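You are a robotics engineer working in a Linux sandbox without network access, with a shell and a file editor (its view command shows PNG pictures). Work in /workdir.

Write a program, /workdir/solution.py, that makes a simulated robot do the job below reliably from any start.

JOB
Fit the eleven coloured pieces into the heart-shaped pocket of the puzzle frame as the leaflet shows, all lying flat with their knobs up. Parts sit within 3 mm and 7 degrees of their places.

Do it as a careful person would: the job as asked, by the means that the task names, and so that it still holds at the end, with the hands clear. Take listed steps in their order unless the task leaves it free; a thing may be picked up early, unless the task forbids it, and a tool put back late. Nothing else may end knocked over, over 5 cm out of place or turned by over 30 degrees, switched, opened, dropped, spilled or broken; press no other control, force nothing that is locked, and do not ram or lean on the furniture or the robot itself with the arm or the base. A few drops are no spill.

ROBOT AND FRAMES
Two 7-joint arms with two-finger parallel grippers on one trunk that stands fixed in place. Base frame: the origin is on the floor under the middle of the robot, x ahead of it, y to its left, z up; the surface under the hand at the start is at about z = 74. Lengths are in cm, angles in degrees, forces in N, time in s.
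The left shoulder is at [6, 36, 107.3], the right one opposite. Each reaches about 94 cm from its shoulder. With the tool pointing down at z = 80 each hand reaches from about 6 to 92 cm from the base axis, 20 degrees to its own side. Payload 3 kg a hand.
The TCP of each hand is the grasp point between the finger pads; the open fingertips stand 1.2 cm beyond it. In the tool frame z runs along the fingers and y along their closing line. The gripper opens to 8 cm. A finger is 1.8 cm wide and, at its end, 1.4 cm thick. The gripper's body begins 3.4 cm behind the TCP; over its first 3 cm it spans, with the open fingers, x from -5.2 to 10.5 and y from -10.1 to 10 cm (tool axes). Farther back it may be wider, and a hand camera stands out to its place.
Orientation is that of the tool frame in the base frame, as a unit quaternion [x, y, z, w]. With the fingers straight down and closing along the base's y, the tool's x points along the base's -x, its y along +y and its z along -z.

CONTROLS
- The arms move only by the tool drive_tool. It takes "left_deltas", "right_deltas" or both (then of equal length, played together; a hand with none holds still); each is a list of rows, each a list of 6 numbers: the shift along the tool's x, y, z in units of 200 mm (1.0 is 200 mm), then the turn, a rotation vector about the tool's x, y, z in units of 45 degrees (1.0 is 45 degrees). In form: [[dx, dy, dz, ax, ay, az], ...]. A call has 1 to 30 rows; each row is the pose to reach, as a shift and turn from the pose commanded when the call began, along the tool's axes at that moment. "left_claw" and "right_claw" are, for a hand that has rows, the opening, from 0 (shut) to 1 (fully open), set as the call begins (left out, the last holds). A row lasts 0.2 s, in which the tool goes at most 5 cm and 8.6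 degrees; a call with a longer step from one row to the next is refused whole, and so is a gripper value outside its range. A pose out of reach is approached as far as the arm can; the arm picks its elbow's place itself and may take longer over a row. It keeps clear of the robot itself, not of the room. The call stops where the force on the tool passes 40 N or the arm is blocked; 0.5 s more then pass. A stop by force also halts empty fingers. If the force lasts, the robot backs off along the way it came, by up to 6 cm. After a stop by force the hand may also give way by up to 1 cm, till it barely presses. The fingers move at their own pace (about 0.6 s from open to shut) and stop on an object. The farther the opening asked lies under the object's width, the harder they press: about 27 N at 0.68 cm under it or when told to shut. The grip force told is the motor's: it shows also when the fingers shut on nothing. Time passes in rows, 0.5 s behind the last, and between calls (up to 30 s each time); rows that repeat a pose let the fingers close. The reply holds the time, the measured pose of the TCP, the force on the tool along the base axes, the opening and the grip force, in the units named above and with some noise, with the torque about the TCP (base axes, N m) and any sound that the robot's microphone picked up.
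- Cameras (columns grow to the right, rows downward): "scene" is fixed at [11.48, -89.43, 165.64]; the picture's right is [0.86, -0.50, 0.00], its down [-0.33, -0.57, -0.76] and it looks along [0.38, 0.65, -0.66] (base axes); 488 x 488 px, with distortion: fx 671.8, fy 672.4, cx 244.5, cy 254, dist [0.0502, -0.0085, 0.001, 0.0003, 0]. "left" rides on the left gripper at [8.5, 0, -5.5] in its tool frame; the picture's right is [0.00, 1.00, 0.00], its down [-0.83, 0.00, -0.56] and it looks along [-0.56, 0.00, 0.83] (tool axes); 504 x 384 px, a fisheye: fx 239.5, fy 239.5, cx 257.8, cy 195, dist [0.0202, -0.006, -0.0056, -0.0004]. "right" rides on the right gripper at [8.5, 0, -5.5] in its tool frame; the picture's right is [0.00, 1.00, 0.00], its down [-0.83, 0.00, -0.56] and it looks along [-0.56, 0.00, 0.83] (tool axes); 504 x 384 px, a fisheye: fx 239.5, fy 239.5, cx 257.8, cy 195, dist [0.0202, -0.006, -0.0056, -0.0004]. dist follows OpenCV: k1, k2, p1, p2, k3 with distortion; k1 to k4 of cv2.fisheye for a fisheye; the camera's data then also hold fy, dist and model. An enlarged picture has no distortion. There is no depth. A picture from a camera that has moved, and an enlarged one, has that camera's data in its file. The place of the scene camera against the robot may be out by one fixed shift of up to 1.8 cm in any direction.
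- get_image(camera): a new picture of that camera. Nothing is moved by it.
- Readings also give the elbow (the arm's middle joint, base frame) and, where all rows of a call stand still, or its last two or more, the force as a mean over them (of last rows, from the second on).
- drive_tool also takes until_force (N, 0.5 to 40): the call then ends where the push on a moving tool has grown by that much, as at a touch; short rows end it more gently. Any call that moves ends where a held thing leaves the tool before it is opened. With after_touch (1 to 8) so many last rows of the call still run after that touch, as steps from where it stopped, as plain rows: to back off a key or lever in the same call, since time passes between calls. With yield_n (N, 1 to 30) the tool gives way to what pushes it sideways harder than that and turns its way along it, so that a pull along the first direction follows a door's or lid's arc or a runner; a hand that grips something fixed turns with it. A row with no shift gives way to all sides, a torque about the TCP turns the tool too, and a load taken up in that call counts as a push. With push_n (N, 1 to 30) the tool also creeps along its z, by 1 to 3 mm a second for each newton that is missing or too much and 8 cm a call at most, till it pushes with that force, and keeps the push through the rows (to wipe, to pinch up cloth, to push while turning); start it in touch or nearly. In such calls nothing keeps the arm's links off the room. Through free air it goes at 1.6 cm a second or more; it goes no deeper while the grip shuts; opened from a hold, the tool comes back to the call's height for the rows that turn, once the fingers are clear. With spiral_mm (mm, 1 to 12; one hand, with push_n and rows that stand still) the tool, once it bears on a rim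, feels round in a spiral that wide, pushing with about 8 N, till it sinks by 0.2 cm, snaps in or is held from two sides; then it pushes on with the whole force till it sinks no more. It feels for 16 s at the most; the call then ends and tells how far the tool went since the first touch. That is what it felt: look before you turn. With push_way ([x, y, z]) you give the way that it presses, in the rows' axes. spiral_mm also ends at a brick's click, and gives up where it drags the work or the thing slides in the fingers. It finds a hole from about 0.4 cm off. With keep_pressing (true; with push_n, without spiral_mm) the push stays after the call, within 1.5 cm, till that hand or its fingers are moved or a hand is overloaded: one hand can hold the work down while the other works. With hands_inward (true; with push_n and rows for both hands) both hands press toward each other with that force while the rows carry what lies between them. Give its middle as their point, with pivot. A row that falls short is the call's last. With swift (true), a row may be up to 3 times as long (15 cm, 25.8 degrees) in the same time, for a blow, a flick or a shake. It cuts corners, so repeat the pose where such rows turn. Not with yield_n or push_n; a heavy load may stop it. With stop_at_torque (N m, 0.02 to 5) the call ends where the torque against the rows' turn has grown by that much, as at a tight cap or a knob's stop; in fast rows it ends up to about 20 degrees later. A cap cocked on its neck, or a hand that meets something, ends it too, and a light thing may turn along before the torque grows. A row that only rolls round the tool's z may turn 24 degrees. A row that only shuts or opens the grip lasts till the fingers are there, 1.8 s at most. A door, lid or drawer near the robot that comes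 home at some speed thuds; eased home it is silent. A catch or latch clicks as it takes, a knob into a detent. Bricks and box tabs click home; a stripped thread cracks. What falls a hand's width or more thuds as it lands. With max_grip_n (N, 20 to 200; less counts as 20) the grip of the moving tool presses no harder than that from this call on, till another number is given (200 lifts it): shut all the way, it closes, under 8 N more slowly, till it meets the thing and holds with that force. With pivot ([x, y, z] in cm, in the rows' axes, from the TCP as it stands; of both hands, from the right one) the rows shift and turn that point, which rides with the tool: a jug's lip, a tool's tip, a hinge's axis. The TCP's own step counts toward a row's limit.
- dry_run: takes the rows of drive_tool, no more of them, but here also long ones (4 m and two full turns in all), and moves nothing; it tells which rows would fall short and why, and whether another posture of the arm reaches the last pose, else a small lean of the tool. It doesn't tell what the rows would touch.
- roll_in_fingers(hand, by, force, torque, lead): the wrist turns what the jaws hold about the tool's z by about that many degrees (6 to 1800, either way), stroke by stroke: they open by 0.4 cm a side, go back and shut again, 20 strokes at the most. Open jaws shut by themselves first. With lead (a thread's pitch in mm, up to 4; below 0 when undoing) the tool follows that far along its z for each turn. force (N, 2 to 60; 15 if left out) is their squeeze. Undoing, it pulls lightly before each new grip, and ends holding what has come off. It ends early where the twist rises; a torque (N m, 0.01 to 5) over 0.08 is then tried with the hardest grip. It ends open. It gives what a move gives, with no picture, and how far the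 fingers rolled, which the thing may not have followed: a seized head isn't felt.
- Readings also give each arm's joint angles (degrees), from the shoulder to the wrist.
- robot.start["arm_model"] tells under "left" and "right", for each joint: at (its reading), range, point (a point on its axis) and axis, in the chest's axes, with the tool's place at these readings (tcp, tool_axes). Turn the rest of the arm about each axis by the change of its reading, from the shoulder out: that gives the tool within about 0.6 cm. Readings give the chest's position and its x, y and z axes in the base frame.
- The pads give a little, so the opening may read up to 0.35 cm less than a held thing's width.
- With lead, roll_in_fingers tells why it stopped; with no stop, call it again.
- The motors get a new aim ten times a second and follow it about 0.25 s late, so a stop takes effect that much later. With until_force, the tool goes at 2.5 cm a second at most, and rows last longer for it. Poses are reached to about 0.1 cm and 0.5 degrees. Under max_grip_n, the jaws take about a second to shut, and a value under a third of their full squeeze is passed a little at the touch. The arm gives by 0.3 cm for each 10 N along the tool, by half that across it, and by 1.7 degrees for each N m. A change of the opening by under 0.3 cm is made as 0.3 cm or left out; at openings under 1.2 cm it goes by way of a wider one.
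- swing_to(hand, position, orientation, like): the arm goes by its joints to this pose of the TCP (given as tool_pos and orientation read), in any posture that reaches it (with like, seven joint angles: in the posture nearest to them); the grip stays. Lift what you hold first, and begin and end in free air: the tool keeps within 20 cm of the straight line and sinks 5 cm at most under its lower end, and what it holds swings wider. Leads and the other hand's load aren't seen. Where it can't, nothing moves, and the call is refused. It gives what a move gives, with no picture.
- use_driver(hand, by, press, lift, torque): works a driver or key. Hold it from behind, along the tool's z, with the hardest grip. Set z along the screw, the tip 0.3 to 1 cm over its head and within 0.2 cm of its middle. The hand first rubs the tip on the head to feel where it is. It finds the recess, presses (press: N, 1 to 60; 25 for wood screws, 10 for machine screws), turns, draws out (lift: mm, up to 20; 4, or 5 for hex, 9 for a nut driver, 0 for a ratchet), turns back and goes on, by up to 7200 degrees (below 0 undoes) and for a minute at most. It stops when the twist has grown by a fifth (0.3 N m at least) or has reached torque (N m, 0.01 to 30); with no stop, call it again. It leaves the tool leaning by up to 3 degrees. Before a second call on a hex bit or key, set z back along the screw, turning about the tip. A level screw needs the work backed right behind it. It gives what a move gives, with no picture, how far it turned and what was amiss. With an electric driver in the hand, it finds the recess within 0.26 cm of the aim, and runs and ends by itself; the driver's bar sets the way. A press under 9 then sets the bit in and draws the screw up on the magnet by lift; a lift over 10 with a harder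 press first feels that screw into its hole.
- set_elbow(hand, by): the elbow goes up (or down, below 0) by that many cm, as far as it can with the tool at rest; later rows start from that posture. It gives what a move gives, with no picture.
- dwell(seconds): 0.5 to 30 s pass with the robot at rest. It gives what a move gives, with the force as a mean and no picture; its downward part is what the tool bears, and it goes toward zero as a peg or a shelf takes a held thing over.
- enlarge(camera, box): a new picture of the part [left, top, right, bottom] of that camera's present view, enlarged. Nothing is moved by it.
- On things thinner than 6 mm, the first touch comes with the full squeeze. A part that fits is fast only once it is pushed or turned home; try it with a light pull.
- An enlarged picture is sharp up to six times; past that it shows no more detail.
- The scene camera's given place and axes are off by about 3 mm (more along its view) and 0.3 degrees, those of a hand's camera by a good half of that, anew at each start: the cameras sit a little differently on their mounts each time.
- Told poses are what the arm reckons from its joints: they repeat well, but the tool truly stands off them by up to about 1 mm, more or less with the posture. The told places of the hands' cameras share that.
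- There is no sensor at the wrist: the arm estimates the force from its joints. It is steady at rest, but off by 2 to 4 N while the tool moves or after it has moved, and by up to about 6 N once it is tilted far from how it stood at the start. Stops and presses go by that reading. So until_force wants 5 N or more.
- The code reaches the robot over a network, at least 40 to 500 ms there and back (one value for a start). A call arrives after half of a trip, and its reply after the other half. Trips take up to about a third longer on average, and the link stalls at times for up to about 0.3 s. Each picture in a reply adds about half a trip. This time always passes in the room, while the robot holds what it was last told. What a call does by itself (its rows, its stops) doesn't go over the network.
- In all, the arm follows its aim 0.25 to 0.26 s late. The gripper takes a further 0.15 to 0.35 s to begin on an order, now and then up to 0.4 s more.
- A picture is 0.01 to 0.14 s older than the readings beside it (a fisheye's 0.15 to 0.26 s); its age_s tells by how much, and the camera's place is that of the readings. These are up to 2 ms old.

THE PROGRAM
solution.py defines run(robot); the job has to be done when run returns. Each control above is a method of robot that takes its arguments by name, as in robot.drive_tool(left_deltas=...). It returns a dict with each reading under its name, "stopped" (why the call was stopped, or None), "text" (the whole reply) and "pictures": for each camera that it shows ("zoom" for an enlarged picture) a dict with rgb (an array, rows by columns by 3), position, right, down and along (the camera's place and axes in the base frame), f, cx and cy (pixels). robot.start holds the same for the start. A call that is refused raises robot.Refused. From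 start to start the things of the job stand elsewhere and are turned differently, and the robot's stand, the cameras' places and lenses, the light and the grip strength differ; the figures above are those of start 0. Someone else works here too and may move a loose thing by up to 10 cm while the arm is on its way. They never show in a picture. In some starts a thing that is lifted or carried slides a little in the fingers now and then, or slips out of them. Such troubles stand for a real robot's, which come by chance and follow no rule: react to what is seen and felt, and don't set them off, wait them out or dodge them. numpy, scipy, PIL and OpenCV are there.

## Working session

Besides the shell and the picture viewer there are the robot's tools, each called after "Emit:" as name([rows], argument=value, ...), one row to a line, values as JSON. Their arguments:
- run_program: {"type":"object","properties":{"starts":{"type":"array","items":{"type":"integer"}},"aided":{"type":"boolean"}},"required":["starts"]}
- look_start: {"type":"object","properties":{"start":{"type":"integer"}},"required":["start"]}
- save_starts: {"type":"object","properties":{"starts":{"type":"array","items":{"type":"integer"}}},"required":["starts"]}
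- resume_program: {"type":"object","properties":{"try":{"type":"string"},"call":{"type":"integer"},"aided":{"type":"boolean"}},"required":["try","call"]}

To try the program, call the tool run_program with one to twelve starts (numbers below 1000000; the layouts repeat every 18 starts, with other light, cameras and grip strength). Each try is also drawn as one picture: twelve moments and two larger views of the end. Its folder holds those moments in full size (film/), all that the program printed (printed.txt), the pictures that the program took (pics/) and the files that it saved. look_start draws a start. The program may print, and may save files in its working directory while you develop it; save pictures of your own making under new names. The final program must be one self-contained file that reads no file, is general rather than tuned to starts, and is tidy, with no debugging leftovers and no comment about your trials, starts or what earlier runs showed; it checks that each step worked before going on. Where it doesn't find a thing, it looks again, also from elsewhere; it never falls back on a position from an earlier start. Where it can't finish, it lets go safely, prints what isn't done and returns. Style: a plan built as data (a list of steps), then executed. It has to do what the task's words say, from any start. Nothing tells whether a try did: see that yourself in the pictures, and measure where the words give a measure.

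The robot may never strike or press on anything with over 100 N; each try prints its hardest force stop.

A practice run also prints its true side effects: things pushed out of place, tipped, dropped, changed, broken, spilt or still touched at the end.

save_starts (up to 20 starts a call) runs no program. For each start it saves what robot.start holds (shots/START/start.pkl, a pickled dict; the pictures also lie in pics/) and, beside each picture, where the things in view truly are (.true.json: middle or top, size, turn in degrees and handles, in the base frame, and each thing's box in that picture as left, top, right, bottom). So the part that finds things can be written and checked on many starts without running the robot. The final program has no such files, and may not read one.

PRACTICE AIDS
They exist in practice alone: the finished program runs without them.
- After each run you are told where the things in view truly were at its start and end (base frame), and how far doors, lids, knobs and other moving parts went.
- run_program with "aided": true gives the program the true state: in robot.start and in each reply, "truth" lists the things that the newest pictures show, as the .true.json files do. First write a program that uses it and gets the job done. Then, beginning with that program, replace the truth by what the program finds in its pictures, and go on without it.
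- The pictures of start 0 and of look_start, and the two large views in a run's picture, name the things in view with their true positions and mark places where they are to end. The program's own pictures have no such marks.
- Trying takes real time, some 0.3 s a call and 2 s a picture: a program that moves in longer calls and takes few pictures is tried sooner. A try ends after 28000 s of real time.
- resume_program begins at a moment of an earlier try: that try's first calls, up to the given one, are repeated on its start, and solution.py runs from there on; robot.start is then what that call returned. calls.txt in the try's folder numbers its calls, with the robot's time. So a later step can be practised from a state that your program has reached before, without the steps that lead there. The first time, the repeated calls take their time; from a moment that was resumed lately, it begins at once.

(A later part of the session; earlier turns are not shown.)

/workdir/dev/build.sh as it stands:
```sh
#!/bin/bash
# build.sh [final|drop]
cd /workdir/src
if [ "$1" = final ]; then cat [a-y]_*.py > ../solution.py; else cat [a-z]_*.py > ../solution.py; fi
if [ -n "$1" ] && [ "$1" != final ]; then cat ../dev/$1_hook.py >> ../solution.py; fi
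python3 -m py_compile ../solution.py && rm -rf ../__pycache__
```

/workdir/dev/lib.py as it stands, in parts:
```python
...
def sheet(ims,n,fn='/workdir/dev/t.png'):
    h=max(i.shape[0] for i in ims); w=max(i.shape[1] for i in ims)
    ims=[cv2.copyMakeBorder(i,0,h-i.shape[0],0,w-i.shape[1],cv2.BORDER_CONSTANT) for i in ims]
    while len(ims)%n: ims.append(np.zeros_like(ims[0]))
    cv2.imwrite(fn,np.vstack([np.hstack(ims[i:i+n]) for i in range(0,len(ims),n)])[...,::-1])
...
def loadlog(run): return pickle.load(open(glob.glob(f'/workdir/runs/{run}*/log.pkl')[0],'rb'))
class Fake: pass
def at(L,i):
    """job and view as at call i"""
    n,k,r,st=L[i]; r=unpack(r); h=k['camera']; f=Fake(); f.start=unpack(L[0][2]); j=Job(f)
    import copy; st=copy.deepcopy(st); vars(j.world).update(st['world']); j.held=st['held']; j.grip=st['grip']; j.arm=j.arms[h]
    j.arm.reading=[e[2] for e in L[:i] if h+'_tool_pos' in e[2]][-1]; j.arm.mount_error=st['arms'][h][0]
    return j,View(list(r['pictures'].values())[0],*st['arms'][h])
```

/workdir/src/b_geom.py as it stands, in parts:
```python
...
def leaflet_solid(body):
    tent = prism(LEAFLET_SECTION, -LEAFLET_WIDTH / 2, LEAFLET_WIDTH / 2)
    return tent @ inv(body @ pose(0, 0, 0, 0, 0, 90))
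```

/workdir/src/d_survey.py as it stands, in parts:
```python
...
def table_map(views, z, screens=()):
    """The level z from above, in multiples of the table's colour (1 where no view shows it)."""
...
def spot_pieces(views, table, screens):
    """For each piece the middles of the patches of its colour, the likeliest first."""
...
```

```bash
cd /workdir; dev/build.sh final; nproc; for s in 1 16; do echo == $s; grep -E "DROP|MISHAP|STOP|identify_fallen" runs/014_start$s/trace.txt | cut -c1-170; done
```

```text
2
== 1
  88.1 DROP brown 0.499999999979225
  91.2 #52 MISHAP the brown piece isn't held by its knob
 115.6 #64 identify_fallen brown [63.02 -0.35] (array([ 62.88,  -0.27,  75.03, -93.13]), 'lean 0.4') [1.   1.   1.   1.   0.99 0.99 0.99 0.99]
 187.3 DROP blue 8.999999999713529
 190.9 #106 MISHAP the blue piece isn't held by its knob
 214.4 #118 identify_fallen blue [59.82 -3.2 ] (array([ 62.19,   0.36,  73.91, -68.75]), 'lean 6.7') [1.   0.9  0.87 0.87 0.87 0.87 0.87 0.87]
 230.3 #122 MISHAP the blue piece isn't where it was
 256.0 #133 identify_fallen blue [59.82 -3.2 ] (array([  58.31,   -3.66,   73.93, -107.43]), 'lean 7.2') [1.   0.99 0.99 0.99 0.99 0.99 0.99 0.99]
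 269.5 #136 MISHAP the blue piece isn't where it was
 290.2 #147 identify_fallen blue [59.81 -3.26] (array([ 62.17,  -0.06,  73.69, -75.05]), 'lean 11.0') [1.   0.95 0.93 0.93 0.87 0.87 0.87 0.86]
 309.7 #152 MISHAP the blue piece isn't where it was
 335.5 #163 identify_fallen blue [59.82 -3.27] (array([  59.5 ,   -3.7 ,   76.02, -107.31]), 'lean 6.0') [0.98 0.98 0.98 0.98 0.98 0.98 0.98 0.98]
 445.2 DROP black 5.999999999844516
 448.7 #221 MISHAP the black piece isn't held by its knob
 481.7 #241 MISHAP no hand reaches the black piece
 506.1 #254 identify_fallen black [60.9   3.57] (array([ 61.36,   4.24,  74.1 , -63.39]), 'lean 4.2') [0.93 0.9  0.9  0.9  0.9  0.9  0.9  0.9 ]
 523.9 #259 MISHAP the black piece isn't where it was
 551.3 #274 identify_fallen black [60.89  3.54] (array([ 60.44,   4.28,  75.96, -64.16]), 'lean 0.5') [0.94 0.93 0.93 0.92 0.92 0.92 0.92 0.91]
 621.6 DROP pink 0.49999999998716205
 624.6 #315 MISHAP the pink piece isn't held by its knob
 647.0 #327 identify_fallen pink [64.81 -6.24] (array([65.21, -1.12, 74.21, 90.47]), 'lean 8.5') [0.99 0.99 0.97 0.96 0.63 0.62 0.6  0.58]
 660.8 #331 MISHAP the pink piece isn't where it was
 684.7 #342 identify_fallen pink [64.8  -6.23] (array([ 64.99,  -1.33,  74.02, -52.94]), 'lean 8.5') [0.75 0.71 0.69 0.69 0.69 0.66 0.66 0.66]
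 695.2 #345 MISHAP the pink piece isn't where it was
 717.4 #356 identify_fallen pink [64.82 -6.23] (array([65.24, -0.98, 73.96, 88.73]), 'lean 5.9') [1.   1.   1.   0.95 0.63 0.63 0.6  0.6 ]
 728.2 #359 MISHAP the pink piece isn't where it was
 751.4 #370 identify_fallen pink [64.79 -6.25] (array([ 64.94,  -1.24,  74.08, -50.59]), 'lean 8.2') [0.78 0.76 0.72 0.71 0.7  0.69 0.68 0.68]
 762.1 #373 MISHAP the pink piece isn't where it was
 784.5 #384 identify_fallen pink [64.9  -6.25] (array([65.14, -1.13, 74.22, 90.47]), 'lean 8.2') [1.   0.94 0.91 0.62 0.62 0.61 0.61 0.59]
 798.6 #388 MISHAP the pink piece isn't where it was
 822.4 #399 identify_fallen pink [64.7  -6.11] (array([ 64.91,  -4.05,  75.73, -91.37]), 'lean 8.0') [0.76 0.76 0.75 0.73 0.73 0.69 0.68 0.68]
 847.0 STOP stopped in row 6 (right hand): the force on the tool changed by as much as was asked; the commanded pose now lies on the row's line, as far along as the tool 
 847.0 #406 MISHAP the right hand stopped short (stopped in row 6 (right hand): the force on the tool changed by as much as was asked; the commanded pose now lies on the 
 869.0 #417 identify_fallen pink [64.93 -6.23] (array([65.18, -1.04, 74.1 , 91.28]), 'lean 9.7') [1.   0.99 0.91 0.84 0.75 0.72 0.71 0.7 ]
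 886.6 #422 MISHAP the pink piece isn't where it was
== 16
  76.6 DROP brown 11.999999999424762
  79.7 #52 MISHAP the brown piece isn't held by its knob
 102.5 #65 identify_fallen brown [61.97  1.45] (array([ 61.78,   0.99,  75.07, -87.62]), 'lean 28.2') [0.91 0.91 0.91 0.91 0.74 0.73 0.73 0.73]
 195.2 DROP blue 14.99999999956523
 198.5 #121 MISHAP the blue piece isn't held by its knob
 217.3 #133 identify_fallen blue [ 54.27 -18.37] (array([ 54.15, -18.22,  75.85, -97.59]), 'lean 0.8') [0.95 0.95 0.94 0.94 0.94 0.94 0.93 0.92]
 276.9 DROP black 2.9999999998964886
 279.8 #173 MISHAP the black piece isn't held by its knob
 302.3 #185 identify_fallen black [ 64.56 -12.96] (array([ 61.75,  -7.06,  74.06, 141.79]), 'lean 19.6') [1.   0.72 0.68 0.67 0.63 0.63 0.62 0.6 ]
 322.4 #190 MISHAP the black piece isn't where it was
 342.9 #201 identify_fallen black [ 64.57 -12.95] (array([ 62.95,  -6.79,  73.7 , 138.03]), 'lean 4.3') [1.   1.   0.95 0.74 0.68 0.67 0.64 0.62]
 355.1 #204 MISHAP the black piece isn't where it was
 376.1 #215 identify_fallen black [ 64.47 -12.98] (array([  58.9 ,  -10.66,   74.27, -125.94]), 'lean 21.5') [0.69 0.64 0.63 0.62 0.62 0.59 0.58 0.58]
 394.3 #220 MISHAP the black piece isn't where it was
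 413.4 #231 identify_fallen black [ 64.48 -12.97] (array([ 63.  ,  -6.64,  73.71, 136.64]), 'lean 20.7') [0.93 0.74 0.71 0.7  0.68 0.66 0.66 0.65]
 428.9 #236 MISHAP the black piece isn't where it was
 449.8 #247 identify_fallen black [ 64.49 -12.98] (array([  58.23,  -10.61,   74.44, -129.02]), 'lean 10.6') [0.69 0.64 0.63 0.6  0.58 0.58 0.57 0.56]
 469.3 #252 MISHAP the black piece isn't where it was
 490.3 #264 identify_fallen black [ 64.56 -12.96] (array([ 63.  ,  -6.66,  73.57, 136.29]), 'lean 20.1') [1.   0.7  0.65 0.64 0.64 0.62 0.62 0.61]
 505.5 #269 MISHAP the black piece isn't where it was
 526.0 #280 identify_fallen black [ 64.48 -12.97] (array([ 62.57,  -7.37,  74.68, 140.96]), 'lean 11.2') [0.73 0.71 0.64 0.63 0.63 0.62 0.6  0.57]
 543.2 #285 MISHAP the black piece isn't where it was
```

```bash
cd /workdir; for s in 23 24 25 6; do echo == $s; grep -E "DROP|MISHAP|STOP|identify_fallen" runs/014_start$s/trace.txt | cut -c1-140 | tail -32; done; ls runs/014_start1 | head -20
```

```text
== 23
 253.9 #130 identify_fallen blue [ 66.   -18.09] (array([ 65.44, -18.1 ,  75.87, -65.21]), 'lean 0.4') [0.96 0.95 0.94 0.94 0.94 0.94 0.94 0
 310.1 #161 MISHAP the black piece isn't where it was
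 360.2 DROP black 14.999999999535497
 364.2 #189 MISHAP the black piece isn't held by its knob
 454.5 #242 MISHAP the right hand finds no free way
 565.9 DROP orange 0.49999999998376976
 569.0 #302 MISHAP the orange piece isn't held by its knob
 590.8 #314 identify_fallen orange [71.87 -2.61] (array([ 71.32,  -2.73,  75.27, -90.31]), 'lean 0.8') [1.   0.99 0.99 0.99 0.98 0.98 0.98 0
 634.5 DROP white 14.99999999925424
 638.3 #334 MISHAP the white piece isn't held by its knob
 736.4 DROP green 11.999999999474142
 740.3 #391 MISHAP the green piece isn't held by its knob
 830.9 DROP purple 14.999999999359693
 834.7 #446 MISHAP the purple piece isn't held by its knob
 934.3 DROP teal 11.999999999658117
 937.8 #503 MISHAP the teal piece isn't held by its knob
1039.7 DROP yellow 0.49999999998732714
1042.8 #562 MISHAP the yellow piece isn't held by its knob
1067.4 #574 identify_fallen yellow [ 74.67 -11.18] (array([ 72.07, -15.54,  73.83, 132.41]), 'lean 26.5') [0.95 0.89 0.8  0.77 0.75 0.74 0.7
1078.1 #577 MISHAP the yellow piece isn't where it was
1101.1 #588 identify_fallen yellow [ 72.07 -15.54] (array([  71.12,  -13.49,   74.08, -149.94]), 'lean 2.9') [0.83 0.69 0.63 0.62 0.61 0.56 
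1112.1 #591 MISHAP the yellow piece isn't where it was
1136.2 #602 identify_fallen yellow [ 71.12 -13.49] (array([ 73.37, -15.3 ,  74.03, -37.45]), 'lean 10.5') [1.   0.73 0.7  0.69 0.62 0.61 0.6
1146.9 #605 MISHAP the yellow piece isn't where it was
1170.1 #616 identify_fallen yellow [ 73.37 -15.3 ] (array([ 72.87, -15.  ,  74.01, 137.24]), 'lean 39.5') [0.92 0.92 0.91 0.89 0.85 0.71 0.7
1185.6 #620 MISHAP the yellow piece isn't where it was
1211.6 #631 identify_fallen yellow [ 72.87 -15.  ] (array([ 72.69, -15.42,  74.28, 142.22]), 'lean 17.1') [0.86 0.84 0.7  0.7  0.65 0.65 0.6
1222.3 #634 MISHAP the yellow piece isn't where it was
1246.2 #645 identify_fallen yellow [ 72.69 -15.42] (array([ 71.16, -12.33,  73.87,  41.66]), 'lean 18.3') [1.   1.   0.85 0.74 0.73 0.68 0.6
1260.4 #649 MISHAP the yellow piece isn't where it was
1284.7 #660 identify_fallen yellow [ 71.16 -12.33] (array([ 73.54, -15.33,  74.3 , -41.11]), 'lean 11.6') [1.   0.69 0.68 0.68 0.67 0.66 0.6
1296.1 #663 MISHAP the yellow piece isn't where it was
== 24
  88.7 DROP brown 2.9999999999270144
  91.9 #52 MISHAP the brown piece isn't held by its knob
 118.5 #64 identify_fallen brown [72.32 -7.4 ] (array([ 71.45,  -7.58,  75.68, -84.98]), 'lean 15.0') [0.95 0.95 0.95 0.94 0.94 0.94 0.94 0.
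 220.3 DROP blue 5.999999999829302
 223.6 #121 MISHAP the blue piece isn't held by its knob
 244.3 #133 identify_fallen blue [ 76.36 -13.89] (array([71.02, -8.36, 73.66, -6.93]), 'lean 24.0') [0.75 0.59 0.55 0.54 0.53 0.52 0.52 0.5 
 260.4 STOP stopped in row 7 (right hand): the force on the tool changed by as much as was asked; the commanded pose now lies on the row's l
 260.4 #138 MISHAP the right hand stopped short (stopped in row 7 (right hand): the force on the tool changed by as much as was asked; the c
 283.3 #149 identify_fallen blue [ 76.35 -13.9 ] (array([ 70.14,  -9.24,  74.41, -90.09]), 'lean 22.4') [0.9  0.75 0.69 0.66 0.65 0.6  0.58 
 294.4 #152 MISHAP the blue piece isn't where it was
 317.0 #163 identify_fallen blue [ 76.3  -13.86] None [0.58 0.54 0.53 0.53 0.52 0.49 0.48 0.48]
 332.1 #166 identify_fallen blue [70.14 -9.24] (array([ 70.21,  -9.5 ,  74.44, -89.27]), 'lean 14.6') [0.91 0.8  0.64 0.63 0.6  0.55 0.52 0.
 343.4 #169 MISHAP the blue piece isn't where it was
 365.9 #180 identify_fallen blue [ 76.35 -13.9 ] (array([ 70.78, -10.35,  74.2 , 119.66]), 'lean 9.4') [0.77 0.75 0.58 0.56 0.55 0.5  0.49 0
 377.0 #183 MISHAP the blue piece isn't where it was
 399.8 #194 identify_fallen blue [ 76.37 -13.81] (array([70.57, -9.75, 73.75,  4.25]), 'lean 37.1') [0.82 0.67 0.67 0.65 0.63 0.57 0.57 0.56
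 417.0 #198 MISHAP the blue piece isn't where it was
 436.8 #209 identify_fallen blue [ 76.34 -13.89] None [0.58 0.55 0.54 0.54 0.5  0.47 0.46 0.44]
 451.2 #212 identify_fallen blue [70.57 -9.75] (array([ 69.98, -10.42,  74.02,   6.52]), 'lean 10.3') [0.72 0.7  0.66 0.66 0.61 0.58 0.54 0.
 464.3 #215 MISHAP the blue piece isn't where it was
 483.9 #226 identify_fallen blue [ 76.34 -13.89] None [0.58 0.55 0.54 0.52 0.5  0.5  0.5  0.48]
 497.7 #229 identify_fallen blue [ 69.98 -10.42] (array([ 70.05, -10.31,  74.58,   4.72]), 'lean 13.0') [0.79 0.69 0.68 0.67 0.66 0.64 0.6  
 510.8 #232 MISHAP the blue piece isn't where it was
== 25
  90.1 DROP brown 8.99999999963903
  93.6 #53 MISHAP the brown piece isn't held by its knob
 118.0 #65 identify_fallen brown [65.17 11.98] (array([ 63.78,  12.21,  74.2 , -95.23]), 'lean 3.6') [0.98 0.97 0.97 0.97 0.97 0.97 0.97 0.9
 132.0 #68 MISHAP the brown piece isn't where it was
 153.1 #79 identify_fallen brown [65.07 11.8 ] (array([ 64.66,  12.17,  75.82, -95.61]), 'lean 1.2') [0.95 0.95 0.94 0.94 0.94 0.94 0.92 0.9
 215.9 DROP blue 0.4999999999755289
 219.0 #117 MISHAP the blue piece isn't held by its knob
 242.9 #129 identify_fallen blue [71.04  7.54] (array([  70.73,    7.92,   75.01, -101.03]), 'lean 0.5') [0.96 0.94 0.94 0.94 0.93 0.93 0.92
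 306.6 DROP black 14.999999999626054
 310.3 #168 MISHAP the black piece isn't held by its knob
 335.8 #184 identify_fallen black [69.8   3.87] (array([ 70.98,   8.2 ,  73.19, 132.55]), 'lean 4.8') [1.   1.   0.99 0.9  0.9  0.86 0.85 0.
 349.9 #188 MISHAP the black piece isn't where it was
 380.6 #207 identify_fallen black [70.98  8.2 ] (array([ 69.78,   7.75,  74.44, 134.6 ]), 'lean 16.7') [0.79 0.78 0.78 0.77 0.74 0.73 0.7  0
 391.5 #210 identify_fallen white [80.31  3.19] None [0.5  0.49 0.48 0.47 0.45 0.45 0.45 0.45]
 402.9 #213 identify_fallen white [78.31 -5.03] (array([ 78.55,  -5.67,  72.71, -30.41]), 'lean 26.0') [0.75 0.62 0.61 0.58 0.57 0.56 0.56 0
 414.5 #216 MISHAP the black piece isn't where it was
 442.0 #232 identify_fallen black [69.78  7.75] (array([ 70.7 ,   7.84,  73.98, 137.89]), 'lean 12.5') [0.89 0.7  0.63 0.61 0.6  0.56 0.56 0
 452.3 #235 MISHAP the black piece isn't where it was
 478.9 #250 identify_fallen black [70.7   7.84] (array([  66.03,    4.45,   74.44, -132.35]), 'lean 11.0') [0.88 0.83 0.82 0.81 0.79 0.77 0.
 489.9 #253 MISHAP the black piece isn't where it was
 515.2 #268 identify_fallen black [66.03  4.45] (array([  66.78,    4.63,   73.96, -137.9 ]), 'lean 12.0') [0.73 0.6  0.59 0.59 0.56 0.55 0.
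 525.3 #271 MISHAP the black piece isn't where it was
 551.1 #285 identify_fallen black [66.78  4.63] (array([  65.63,    4.9 ,   74.43, -132.1 ]), 'lean 14.7') [0.77 0.75 0.75 0.75 0.72 0.71 0.
 563.6 #289 MISHAP the black piece isn't where it was
 586.6 #302 identify_fallen black [65.63  4.9 ] None [0.63 0.61 0.56 0.5  0.5  0.48 0.46 0.46]
 601.0 #305 identify_fallen black [71.48  4.25] (array([ 71.62,   7.99,  75.26, -77.48]), 'lean 36.5') [0.79 0.78 0.75 0.73 0.68 0.67 0.67 0
 616.3 #309 MISHAP the black piece isn't where it was
== 6
 714.1 #349 MISHAP the white piece isn't held by its knob
 739.4 #361 identify_fallen white [ 83.55 -18.84] (array([  84.3 ,  -18.99,   72.28, -176.15]), 'lean 26.9') [0.8  0.67 0.64 0.62 0.6  0.6  
 739.4 #361 MISHAP no hand reaches the white piece
 770.2 #371 identify_fallen white [ 83.53 -18.76] None [0.48 0.48 0.48 0.48 0.46 0.43 0.43 0.43]
 785.1 #374 identify_fallen white [78.24 -9.38] (array([ 77.68,  -9.56,  75.16, -92.65]), 'lean 0.4') [0.97 0.97 0.97 0.97 0.97 0.97 0.97 0.
 851.6 DROP green 0.49999999997271005
 854.8 #413 MISHAP the green piece isn't held by its knob
 880.9 #425 identify_fallen green [ 78.17 -14.83] (array([ 77.73, -14.86,  75.15, -93.59]), 'lean 0.2') [0.98 0.98 0.98 0.98 0.98 0.98 0.98 
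 949.8 DROP purple 5.999999999577036
 953.4 #464 MISHAP the purple piece isn't held by its knob
 980.1 #477 identify_fallen purple [ 79.65 -22.08] (array([  79.76,  -21.45,   75.21, -126.8 ]), 'lean 44.1') [0.99 0.99 0.83 0.73 0.65 0.63
1156.5 DROP teal 11.999999999642279
1160.6 #560 MISHAP the teal piece isn't held by its knob
1191.6 #573 identify_fallen teal [71.92 -2.78] (array([  71.37,   -3.11,   76.11, -124.06]), 'lean 0.1') [0.98 0.98 0.97 0.97 0.97 0.97 0.95
1260.7 DROP yellow 14.999999999480506
1264.6 #611 MISHAP the yellow piece isn't held by its knob
1387.8 #672 MISHAP the left hand stopped short (None)
1389.0 #673 MISHAP the left hand stopped short (None)
1390.2 #674 MISHAP the left hand stopped short (None)
1391.4 #675 MISHAP the left hand stopped short (None)
1392.6 #676 MISHAP the left hand stopped short (None)
1393.8 #677 MISHAP the left hand stopped short (None)
1395.0 #678 MISHAP the left hand stopped short (None)
1396.3 #679 MISHAP the left hand stopped short (None)
1397.5 #680 MISHAP the left hand stopped short (None)
1398.6 #681 MISHAP the left hand stopped short (None)
1399.8 #682 MISHAP the left hand stopped short (None)
1400.9 #683 MISHAP the left hand stopped short (None)
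1402.1 #684 MISHAP the left hand stopped short (None)
1403.2 #685 MISHAP the left hand stopped short (None)
1404.5 #686 MISHAP the left hand stopped short (None)
1405.6 #687 MISHAP the left hand stopped short (None)
calls.txt
film
film.png
log.pkl
pics
printed.txt
solution.py
trace.txt
```

```bash
cd /workdir/dev; cat > f1.py <<'E'
exec(open('lib.py').read())
ims=[]
for run,idx in [('014_start1',[118,133,327,342]),('014_start16',[185,215]),('014_start23',[574,588]),('014_start24',[133,149]),('014_start25',[184,207])]:
    L=loadlog(run)
    for i in idx:
        j,v=at(L,i); im=cv2.resize(v.rgb.astype(np.uint8),(400,400)); cv2.putText(im,f'{run[4:]} {i}',(5,20),0,.6,(255,0,0),2); ims.append(im)
sheet(ims,4)
E
python3 f1.py
```

```text
Traceback (most recent call last):
  File "/workdir/dev/f1.py", line 6, in <module>
    j,v=at(L,i); im=cv2.resize(v.rgb.astype(np.uint8),(400,400)); cv2.putText(im,f'{run[4:]} {i}',(5,20),0,.6,(255,0,0),2); ims.append(im)
        ~~^^^^^
  File "<string>", line 32, in at
  File "/workdir/src/g_job.py", line 24, in __init__
    self.troubles = (Mishap, robot.Refused)
                             ^^^^^^^^^^^^^
AttributeError: 'Fake' object has no attribute 'Refused'
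```

View /workdir/dev/t.png

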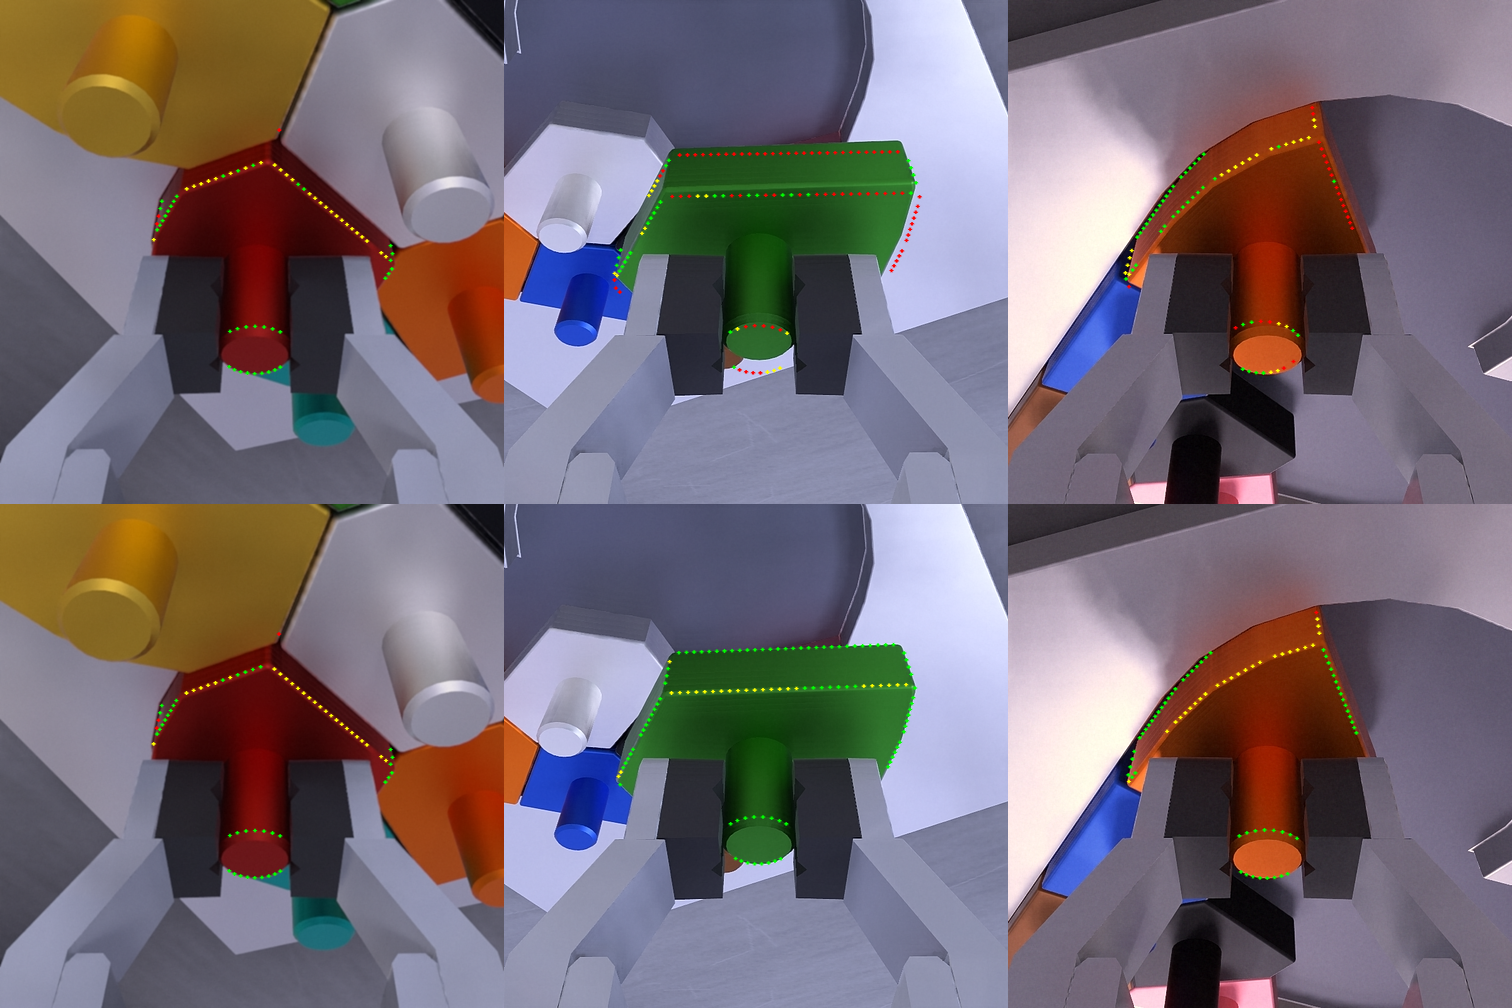

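```bash
cd /workdir/dev; sed -i 's/^class Fake: pass/class Fake:\n    class Refused(Exception): pass/' lib.py; python3 f1.py
```

```text
(no output)
```

View /workdir/dev/t.png

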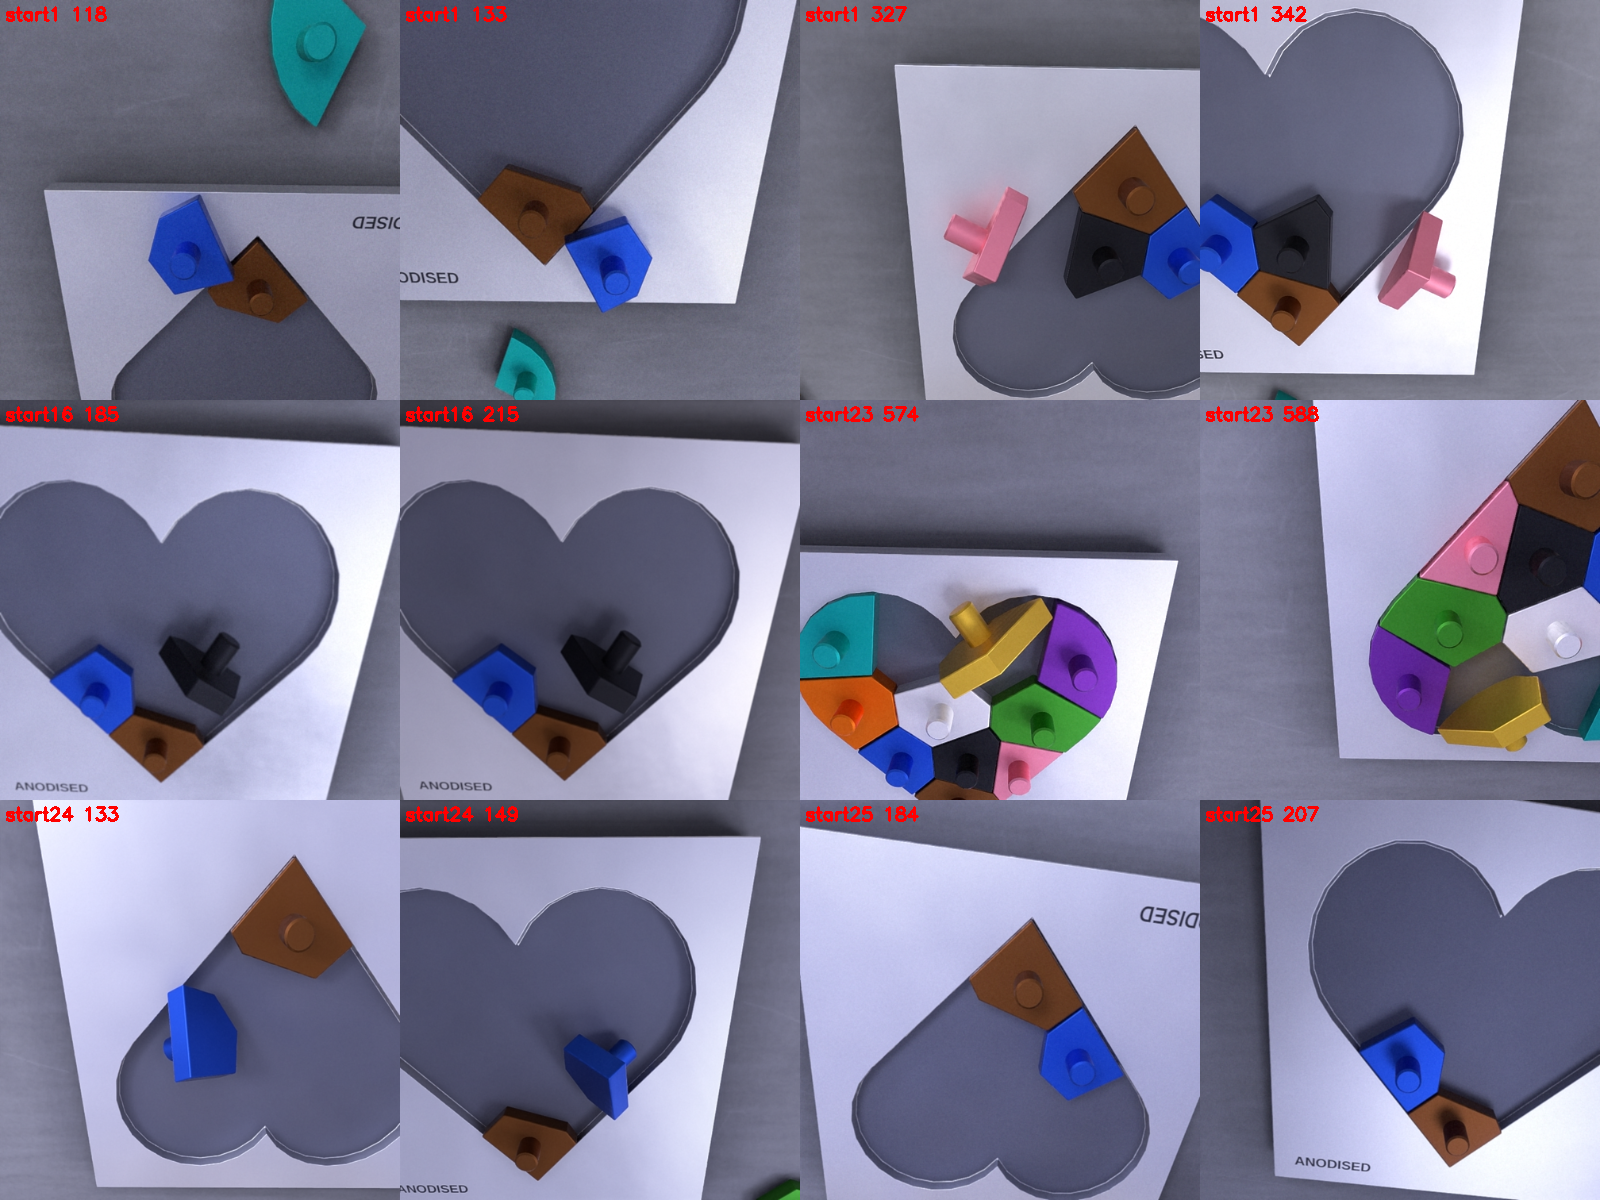

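```bash
cd /workdir; grep -v steer runs/014_start6/trace.txt | awk '$1>1330 && $1<1392' | cut -c1-260; echo; grep -v steer runs/014_start1/trace.txt | awk '$1>445 && $1<510' | cut -c1-260;echo; grep -v steer runs/014_start23/trace.txt | awk '($1>290 && $1<345) || ($1>420 && $1<500)' | cut -c1-260; cd dev; cat > f2.py <<'E'
exec(open('lib.py').read())
L=loadlog('014_start6')
for i in range(664,675):
    n,k,r,st=L[i]; print(i,n,{a:(len(b) if isinstance(b,list) else b) for a,b in k.items()}, r.get('left_tool_pos'), r.get('left_joint angles'), r.get('left_elbow'))
print(L[672][2]['text']); print(L[673][2]['text']); print(L[673][1])
print(L[0][2]['arm_model']['left'])
E
python3 f2.py
```

```text
1332.5 #648 inspect_grip yellow change [-0.   -0.   -0.   -0.01] lean 0.0 share 0.83 
1336.8 #650 lower_in yellow (0, 0, 0) True
1340.5 #653 inspect_pocket [ 75.64 -10.12  74.06 -89.81] bro(0.0 -0.4 -0.1|0) blu(0.2 0.1 -0.3|100) bla(-1.0 -1.4 0.2|80) pin(-0.7 -0.3 0.7|95) ora(-0.3 0.2 0.3|94) whi(-0.4 -0.2 -0.6|89) gre(-0.8 -0.4 0.0|88) pur(0.7 0.2 -0.4|92) tea(-0.7 -0.1 0.8|91) yel(0.6
1347.0 #656 choose_grasp red left 0.0 [  89.77   11.9    76.99 -180.47   35.  ] [  80.8    -7.48   78.1  -229.81   35.  ]
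1353.7 #658 identify red [ 90.17  11.88  74.1  -40.24] 0.99
1364.3 #663 pick red red 1.2 0.94 [0.1  0.   0.47] [7.9, 71.1, 14.7, 53.3, -44.6, 26.9, -136.8]
1364.3 #664 inspect_grip red change [ 0.01  0.   -0.    0.08] lean 0.1 share 1.0 
1364.3 #665 choose_spot [50.   -2.5  74.04 20.26]
1376.0 #667 inspect_grip red change [-0.01 -0.   -0.    0.01] lean 0.1 share 1.0 
1387.8 #672 MISHAP the left hand stopped short (None)
1389.0 #673 MISHAP the left hand stopped short (None)
1390.2 #674 MISHAP the left hand stopped short (None)
1391.4 #675 MISHAP the left hand stopped short (None)

 445.2 DROP black 5.999999999844516
 448.7 #221 MISHAP the black piece isn't held by its knob
 458.0 #229 identify black None 0.47
 458.0 #230 identify black None 0.5
 458.0 #231 identify black None 0.42
 458.0 #232 survey [ 66.75  -0.25  73.95 -90.74] [83.75  0.5  73.95  1.  ] [-56.68  50.81] bla(31 -66 95) pin(75 34 90) ora(58 -40 96) whi(67 20 -158) gre(62 -24 -47) pur(70 -37 14) tea(51 2 152) yel(76 -23 -117) red(63 30 155)
 472.8 #237 inspect_pocket [ 66.81  -0.31  73.9  -90.54] bro(-0.2 0.8 0.4|99) blu(0.1 -0.2 0.0|91)
 481.7 #241 inspect_pocket [ 66.74  -0.34  73.88 -90.57] bro(0.1 0.5 0.6|96) blu(0.1 -0.2 0.2|95)
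 481.7 #241 MISHAP no hand reaches the black piece
 491.9 #247 identify black None 0.46
 491.9 #248 identify black None 0.49
 491.9 #249 identify black None 0.45
 506.1 #254 identify_fallen black [60.9   3.57] (array([ 61.36,   4.24,  74.1 , -63.39]), 'lean 4.2') [0.93 0.9  0.9  0.9  0.9  0.9  0.9  0.9 ]
 506.1 #254 survey [ 66.73  -0.27  73.95 -90.74] [83.75  0.5  73.95  1.  ] [-56.68  50.81] pin(75 34 90) ora(58 -40 96) whi(67 20 -158) gre(62 -24 -47) pur(70 -37 14) tea(51 2 152) yel(76 -23 -117) red(63 30 155) bla(61 4 -63)

 293.3 #151 inspect_grip blue change [ 0.   -0.    0.    0.08] lean 0.0 share 0.97 
 297.2 #153 lower_in blue (0, 0, 0) True
 300.8 #156 inspect_pocket [ 69.36  -8.48  73.95 -91.22] bro(-0.3 -0.2 0.3|94) blu(-0.1 -0.1 -0.2|94)
 306.6 #159 choose_grasp black left 0.0 [ 69.99  23.23  76.58 -42.08  -0.  ] [  67.8    -9.02   77.7  -221.22   -0.  ]
 310.1 #161 identify black None 0.01
 310.1 #161 MISHAP the black piece isn't where it was
 319.0 #168 survey [ 69.42  -8.53  73.93 -91.22] [ 91.75 -10.75  73.93   1.  ] [-67.8   48.59] bla(61 22 122) pin(85 4 175) ora(85 -31 10) whi(72 12 -134) gre(57 -31 40) pur(76 -39 120) tea(67 32 83) yel(75 -51 -123) red(86 17 60)
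 332.1 #173 inspect_pocket [ 69.39  -8.63  73.89 -91.16] bro(-0.1 -0.4 0.1|79) blu(-0.2 -0.2 -0.2|72)
 340.9 #177 inspect_pocket [ 69.36  -8.64  73.88 -91.17] bro(-0.0 -0.5 0.1|98) blu(-0.0 -0.3 -0.2|99)
 340.9 #178 choose_grasp black left 0.0 [  61.26   22.45   76.58 -193.43   -0.  ] [ 67.8   -9.19  77.63 -46.17  -0.  ]
 422.1 #221 inspect_grip black change [ 0.01 -0.    0.    0.38] lean 0.0 share 0.99 
 432.8 #228 inspect_grip black change [-0.01  0.    0.   -0.08] lean 0.0 share 0.99 
 436.8 #230 lower_in black (0, 0, 0) True
 440.4 #233 inspect_pocket [ 69.37  -8.5   73.98 -91.29] bro(0.1 -0.7 0.0|98) blu(-0.6 -0.0 -0.1|95) bla(-1.2 -0.9 0.3|91)
 440.4 #234 choose_grasp pink right 0.0 [ 84.58   3.53  76.88 200.22  35.  ] [ 67.4  -12.38  78.03 -66.29  35.  ]
 444.9 #236 identify pink [ 85.32   3.69  73.95 175.54] 0.98
 454.5 #241 pick pink pink 1.2 0.95 [0.06 0.02 0.48] [15.3, 76.2, 22.7, 46.9, -42.5, 27.5, -153.7]
 454.5 #242 MISHAP the right hand finds no free way
 454.5 #243 inspect_grip pink change [-0.    0.    0.   -0.09] lean 0.1 share 0.98 
 454.5 #244 choose_spot [42.5   0.   73.93 55.43]
 468.9 #246 inspect_grip pink change [ 0.    0.01 -0.   -0.01] lean 0.0 share 0.98 
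 484.2 #256 survey [ 69.41  -8.51  73.93 -91.23] [ 91.75 -10.75  73.93   1.  ] [-67.8   48.59] pin(43 0 55) ora(85 -31 10) whi(72 12 -134) gre(57 -31 40) pur(76 -39 120) tea(67 32 83) yel(75 -51 -123) red(86 17 60)
 496.8 #261 inspect_pocket [ 69.45  -8.53  73.93 -91.2 ] bro(-0.2 -0.7 -0.0|84) blu(-0.7 0.1 -0.1|76) bla(-1.3 -0.9 0.2|90)
664 enlarge {'camera': 'left', 'box': 4} None None None
665 dry_run {'left_deltas': 5} None None None
666 drive_tool {'left_deltas': 13} [49.77, -2.82, 82.68] [49.4, 34.2, 0.2, 108.4, -40.0, 57.7, -42.5] [22.0, 17.29, 128.8]
667 enlarge {'camera': 'left', 'box': 4} None None None
668 drive_tool {'left_deltas': 6} [49.77, -2.8, 78.99] [49.5, 38.6, -0.2, 107.1, -41.3, 55.0, -40.4] [23.01, 16.1, 126.91]
669 drive_tool {'until_force': 15, 'left_deltas': 9} [49.8, -2.78, 77.06] [49.5, 41.1, -0.4, 106.1, -41.9, 53.8, -39.4] [23.49, 15.52, 125.68]
670 drive_tool {'left_claw': 0.4, 'left_deltas': 1} [49.8, -2.78, 77.03] [49.6, 41.1, -0.4, 106.1, -41.9, 53.8, -39.4] [23.61, 15.5, 125.7]
671 drive_tool {'left_deltas': 6} [49.84, -2.81, 82.69] [49.0, 34.2, 0.7, 108.3, -40.3, 57.8, -42.5] [22.11, 17.41, 128.79]
672 drive_tool {'left_deltas': 5} [49.82, -2.81, 84.33] [48.8, 32.3, 1.0, 108.8, -39.8, 59.0, -43.5] [21.6, 17.99, 129.62]
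673 drive_tool {'left_deltas': 4} [49.81, -2.81, 84.43] [48.8, 32.2, 1.0, 108.8, -39.8, 59.1, -43.5] [21.6, 17.99, 129.62]
674 drive_tool {'left_deltas': 4} [49.81, -2.8, 84.42] [48.8, 32.2, 1.0, 108.8, -39.8, 59.1, -43.5] [21.6, 17.99, 129.62]
clock: 1387.8
left_tool_pos: [49.82, -2.81, 84.33]
left_orientation: [0.827, 0.475, 0.261, -0.149]
left_ft_force: [-1.0, 0.8, 0.3]
left_wrist_torque: [-0.2, -0.22, -0.08]
left_grip_width: 3.19
left_grasp_force: 0.1
left_joint angles: [48.8, 32.3, 1.0, 108.8, -39.8, 59.0, -43.5]
left_elbow: [21.6, 17.99, 129.62]
left hand out of reach, approached as far as the arm can: row 2 (row 2: the arm would meet the other arm; short by 2.0 cm and 0.0 degrees)
right_tool_pos: [42.02, -28.99, 102.0]
right_orientation: [-0.002, 1.0, 0.0, 0.0]
right_ft_force: [-0.9, 1.2, 0.3]
right_wrist_torque: [-0.14, 0.11, -0.06]
right_grip_width: 2.23
right_grasp_force: 0.1
right_joint angles: [10.0, -28.6, 1.0, 155.2, 0.6, 53.3, 10.3]
right_elbow: [-1.8, -37.19, 138.98]
left joints allow a turn about the tool's z of: [100.0, -140.0]
chest position: [0.01, -0.02, 107.31]
chest axes: [[1.0, 0.0, 0.0], [0.0, 1.0, 0.0], [0.0, 0.0, 1.0]]
clock: 1389.0
left_tool_pos: [49.81, -2.81, 84.43]
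left_orientation: [0.827, 0.475, 0.261, -0.149]
left_ft_force: [0.0, -0.1, -0.3]
left_wrist_torque: [-0.06, -0.14, -0.08]
left_grip_width: 3.19
left_grasp_force: 0.1
left_joint angles: [48.8, 32.2, 1.0, 108.8, -39.8, 59.1, -43.5]
left_elbow: [21.6, 17.99, 129.62]
left hand out of reach, approached as far as the arm can: row 1 (row 1: the arm would meet the other arm; short by 0.3 cm and 0.0 degrees)
right_tool_pos: [42.02, -28.99, 102.0]
right_orientation: [-0.002, 1.0, 0.0, 0.0]
right_ft_force: [-0.9, 1.1, 0.2]
right_wrist_torque: [-0.13, 0.11, -0.06]
right_grip_width: 2.23
right_grasp_force: 0.0
right_joint angles: [10.0, -28.6, 1.0, 155.2, 0.6, 53.3, 10.3]
right_elbow: [-1.8, -37.19, 138.98]
left joints allow a turn about the tool's z of: [0.0, -110.0]
chest position: [0.01, -0.02, 107.31]
chest axes: [[1.0, 0.0, 0.0], [0.0, 1.0, 0.0], [0.0, 0.0, 1.0]]
{'left_deltas': [[0.011055406988307936, 2.9005680147875525e-05, -0.01579945569050132, -9.669050409269104e-18, -8.80673331863565e-17, -4.3895278462927663e-17], [0.03316622096492523, 8.701704044256076e-05, -0.04739836707150431, -9.669050409269104e-18, -8.80673331863565e-17, -4.3895278462927663e-17], [0.055277034941541105, 0.000145028400737246, -0.07899727845250695, -9.669050409269104e-18, -8.80673331863565e-17, -4.3895278462927663e-17], [0.06633244192984974, 0.00017403408088476625, -0.0947967341430079, -9.669050409269104e-18, -8.80673331863565e-17, -4.3895278462927663e-17]]}
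{'at': [5.82, 11.56, 3.28, 113.69, -0.78, 54.68, 9.45], 'range': [[-164.0, 164.0], [-99.0, 99.0], [-164.0, 164.0], [6.0, 174.0], [-164.0, 164.0], [-33.0, 179.0], [-209.0, 119.0]], 'point': [[6.0, 36.0, 0.0], [6.0, 36.0, 0.0], [12.3, 35.36, 30.96], [20.28, 34.07, 29.31], [55.93, 28.22, 13.89], [55.93, 28.22, 13.89], [64.62, 26.77, 3.21]], 'axis': [[0.0, 0.0, -1.0], [0.1014, 0.9948, 0.0], [-0.1993, 0.0203, -0.9797], [0.157, 0.9875, -0.0115], [-0.8056, 0.1348, 0.5769], [0.1647, 0.9863, -0.0004], [-0.0014, 0.0006, 1.0]], 'slides': [False, False, False, False, False, False, False], 'tcp': [64.64, 26.76, -6.79], 'tool_axes': [[-1.0, 0.0005, -0.0014], [0.0005, 1.0, -0.0006], [0.0014, -0.0006, -1.0]]}
```

```bash
cd /workdir/dev; grep -v steer ../runs/014_start25/trace.txt | awk '$1>300 && $1<420' | cut -c1-240; cat > f3.py <<'E'
exec(open('lib.py').read())
L=loadlog('014_start25'); ims=[]
g=[i for i in range(168,200) if L[i][0]=='get_image'][:2]; print(g)
vs=[]
for i in g:
    j,v=at(L,i); vs.append(v); ims.append(cv2.resize(v.rgb.astype(np.uint8),None,fx=1.5,fy=1.5,interpolation=cv2.INTER_CUBIC))
w=j.world
m=table_map(vs,w.table+1.2,[leaflet_solid(w.leaflet)]); ims.append(cv2.resize((m[::-1,::-1]*110).clip(0,255).astype(np.uint8),None,fx=1.3,fy=1.3))
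print(spot_pieces(vs,w.table,[leaflet_solid(w.leaflet)])['black'])
print([ (t['centre'],t['size'],t['yaw']) for t in L[g[0]][2]['truth']+L[g[1]][2]['truth'] if t['name']=='puzzle piece'])
sheet(ims,2)
E
python3 f3.py
```

```text
 302.3 #163 pick black black 1.2 0.99 [ 0.03 -0.01 -0.04] [24.4, 21.2, -28.0, 136.2, 22.4, 26.7, -100.7]
 306.6 DROP black 14.999999999626054
 310.3 #168 MISHAP the black piece isn't held by its knob
 319.7 #176 identify black None 0.2
 319.7 #177 identify black None 0.23
 319.7 #178 identify black None 0.2
 319.7 #179 identify black None 0.34
 335.8 #184 identify_fallen black [69.8   3.87] (array([ 70.98,   8.2 ,  73.19, 132.55]), 'lean 4.8') [1.   1.   0.99 0.9  0.9  0.86 0.85 0.82]
 335.8 #184 survey [ 71.49   4.27  73.94 -96.67] [86.75 -2.25 73.94  4.  ] [-51.59  60.29] pin(81 43 93) ora(54 -28 16) whi(94 28 -11) gre(60 -18 -36) pur(76 -35 47) tea(44 21 102) yel(71 -23 168) red(75 26 169) bla(71 8 133)
 335.8 #185 choose_grasp black left 0.0 [70.9   8.07 75.95 47.53  3.27] [  69.8     3.88   77.8  -181.67    8.  ]
 349.9 #188 MISHAP the black piece isn't where it was
 358.2 #195 identify black None 0.24
 358.2 #196 identify black None 0.26
 358.2 #197 identify black None 0.35
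 358.2 #198 identify black None 0.28
 358.2 #199 identify white None 0.38
 358.2 #200 identify white None 0.4
 358.2 #201 identify white None 0.33
 358.2 #202 identify white None 0.34
 380.6 #207 identify_fallen black [70.98  8.2 ] (array([ 69.78,   7.75,  74.44, 134.6 ]), 'lean 16.7') [0.79 0.78 0.78 0.77 0.74 0.73 0.7  0.67]
 391.5 #210 identify_fallen white [80.31  3.19] None [0.5  0.49 0.48 0.47 0.45 0.45 0.45 0.45]
 402.9 #213 identify_fallen white [78.31 -5.03] (array([ 78.55,  -5.67,  72.71, -30.41]), 'lean 26.0') [0.75 0.62 0.61 0.58 0.57 0.56 0.56 0.55]
 402.9 #213 survey [ 71.5    4.26  73.94 -96.66] [86.75 -2.25 73.94  4.  ] [-51.59  60.29] pin(81 43 93) ora(54 -28 16) gre(60 -18 -36) pur(76 -35 47) tea(44 21 102) yel(71 -23 168) red(75 26 169) bla(70 8 135) whi(79 -6 -30)
 402.9 #214 choose_grasp black left 0.0 [  70.44    7.76   77.2  -174.34   -1.63] [ 70.     3.75  77.88 -46.66  15.  ]
 414.5 #216 MISHAP the black piece isn't where it was
[173, 174]
[array([ 68.25, -58.25]), array([ 53.5 , -58.25]), array([ 45.875, -58.25 ]), array([ 95.  , -58.25]), array([ 40.5 , -58.25]), array([ 81.625, -58.25 ]), array([ 75.125, -58.25 ]), array([ 31.75, -58.25]), array([ 99.625, -58.25 ])]
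[([74.8, 25.8, 75.5], [4.4, 5.1, 3.0], 169.0), ([70.9, -22.8, 75.5], [4.7, 5.7, 3.0], 168.0), ([43.4, 20.5, 75.5], [4.7, 4.6, 3.0], 102.0), ([75.6, -34.9, 75.5], [4.3, 6.3, 3.0], 47.0), ([53.8, -28.2, 75.5], [5.2, 4.8, 3.0], 16.0), ([59.8, -18.0, 75.5], [6.3, 4.5, 3.0], -36.0), ([94.3, 27.9, 75.5], [5.3, 4.5, 3.0], -11.0), ([70.1, 8.2, 76.6], [4.5, 5.0, 3.0], -97.0), ([81.8, 43.8, 75.5], [4.2, 4.8, 3.0], 93.0), ([66.0, 25.4, 75.8], [4.0, 4.8, 3.0], 25.0), ([66.2, 5.1, 76.6], [5.6, 4.8, 3.0], -97.0), ([74.8, 25.8, 75.5], [4.4, 5.1, 3.0], 169.0), ([70.9, -22.8, 75.5], [4.7, 5.7, 3.0], 168.0), ([43.4, 20.5, 75.5], [4.7, 4.6, 3.0], 102.0), ([75.6, -34.9, 75.5], [4.3, 6.3, 3.0], 47.0), ([53.8, -28.2, 75.5], [5.2, 4.8, 3.0], 16.0), ([59.8, -18.0, 75.5], [6.3, 4.5, 3.0], -36.0), ([94.3, 27.9, 75.5], [5.3, 4.5, 3.0], -11.0), ([70.1, 8.2, 76.6], [4.5, 5.0, 3.0], -97.0), ([81.8, 43.8, 75.5], [4.2, 4.8, 3.0], 93.0), ([66.0, 25.4, 75.8], [4.0, 4.8, 3.0], 25.0), ([66.2, 5.1, 76.6], [5.6, 4.8, 3.0], -97.0)]
```

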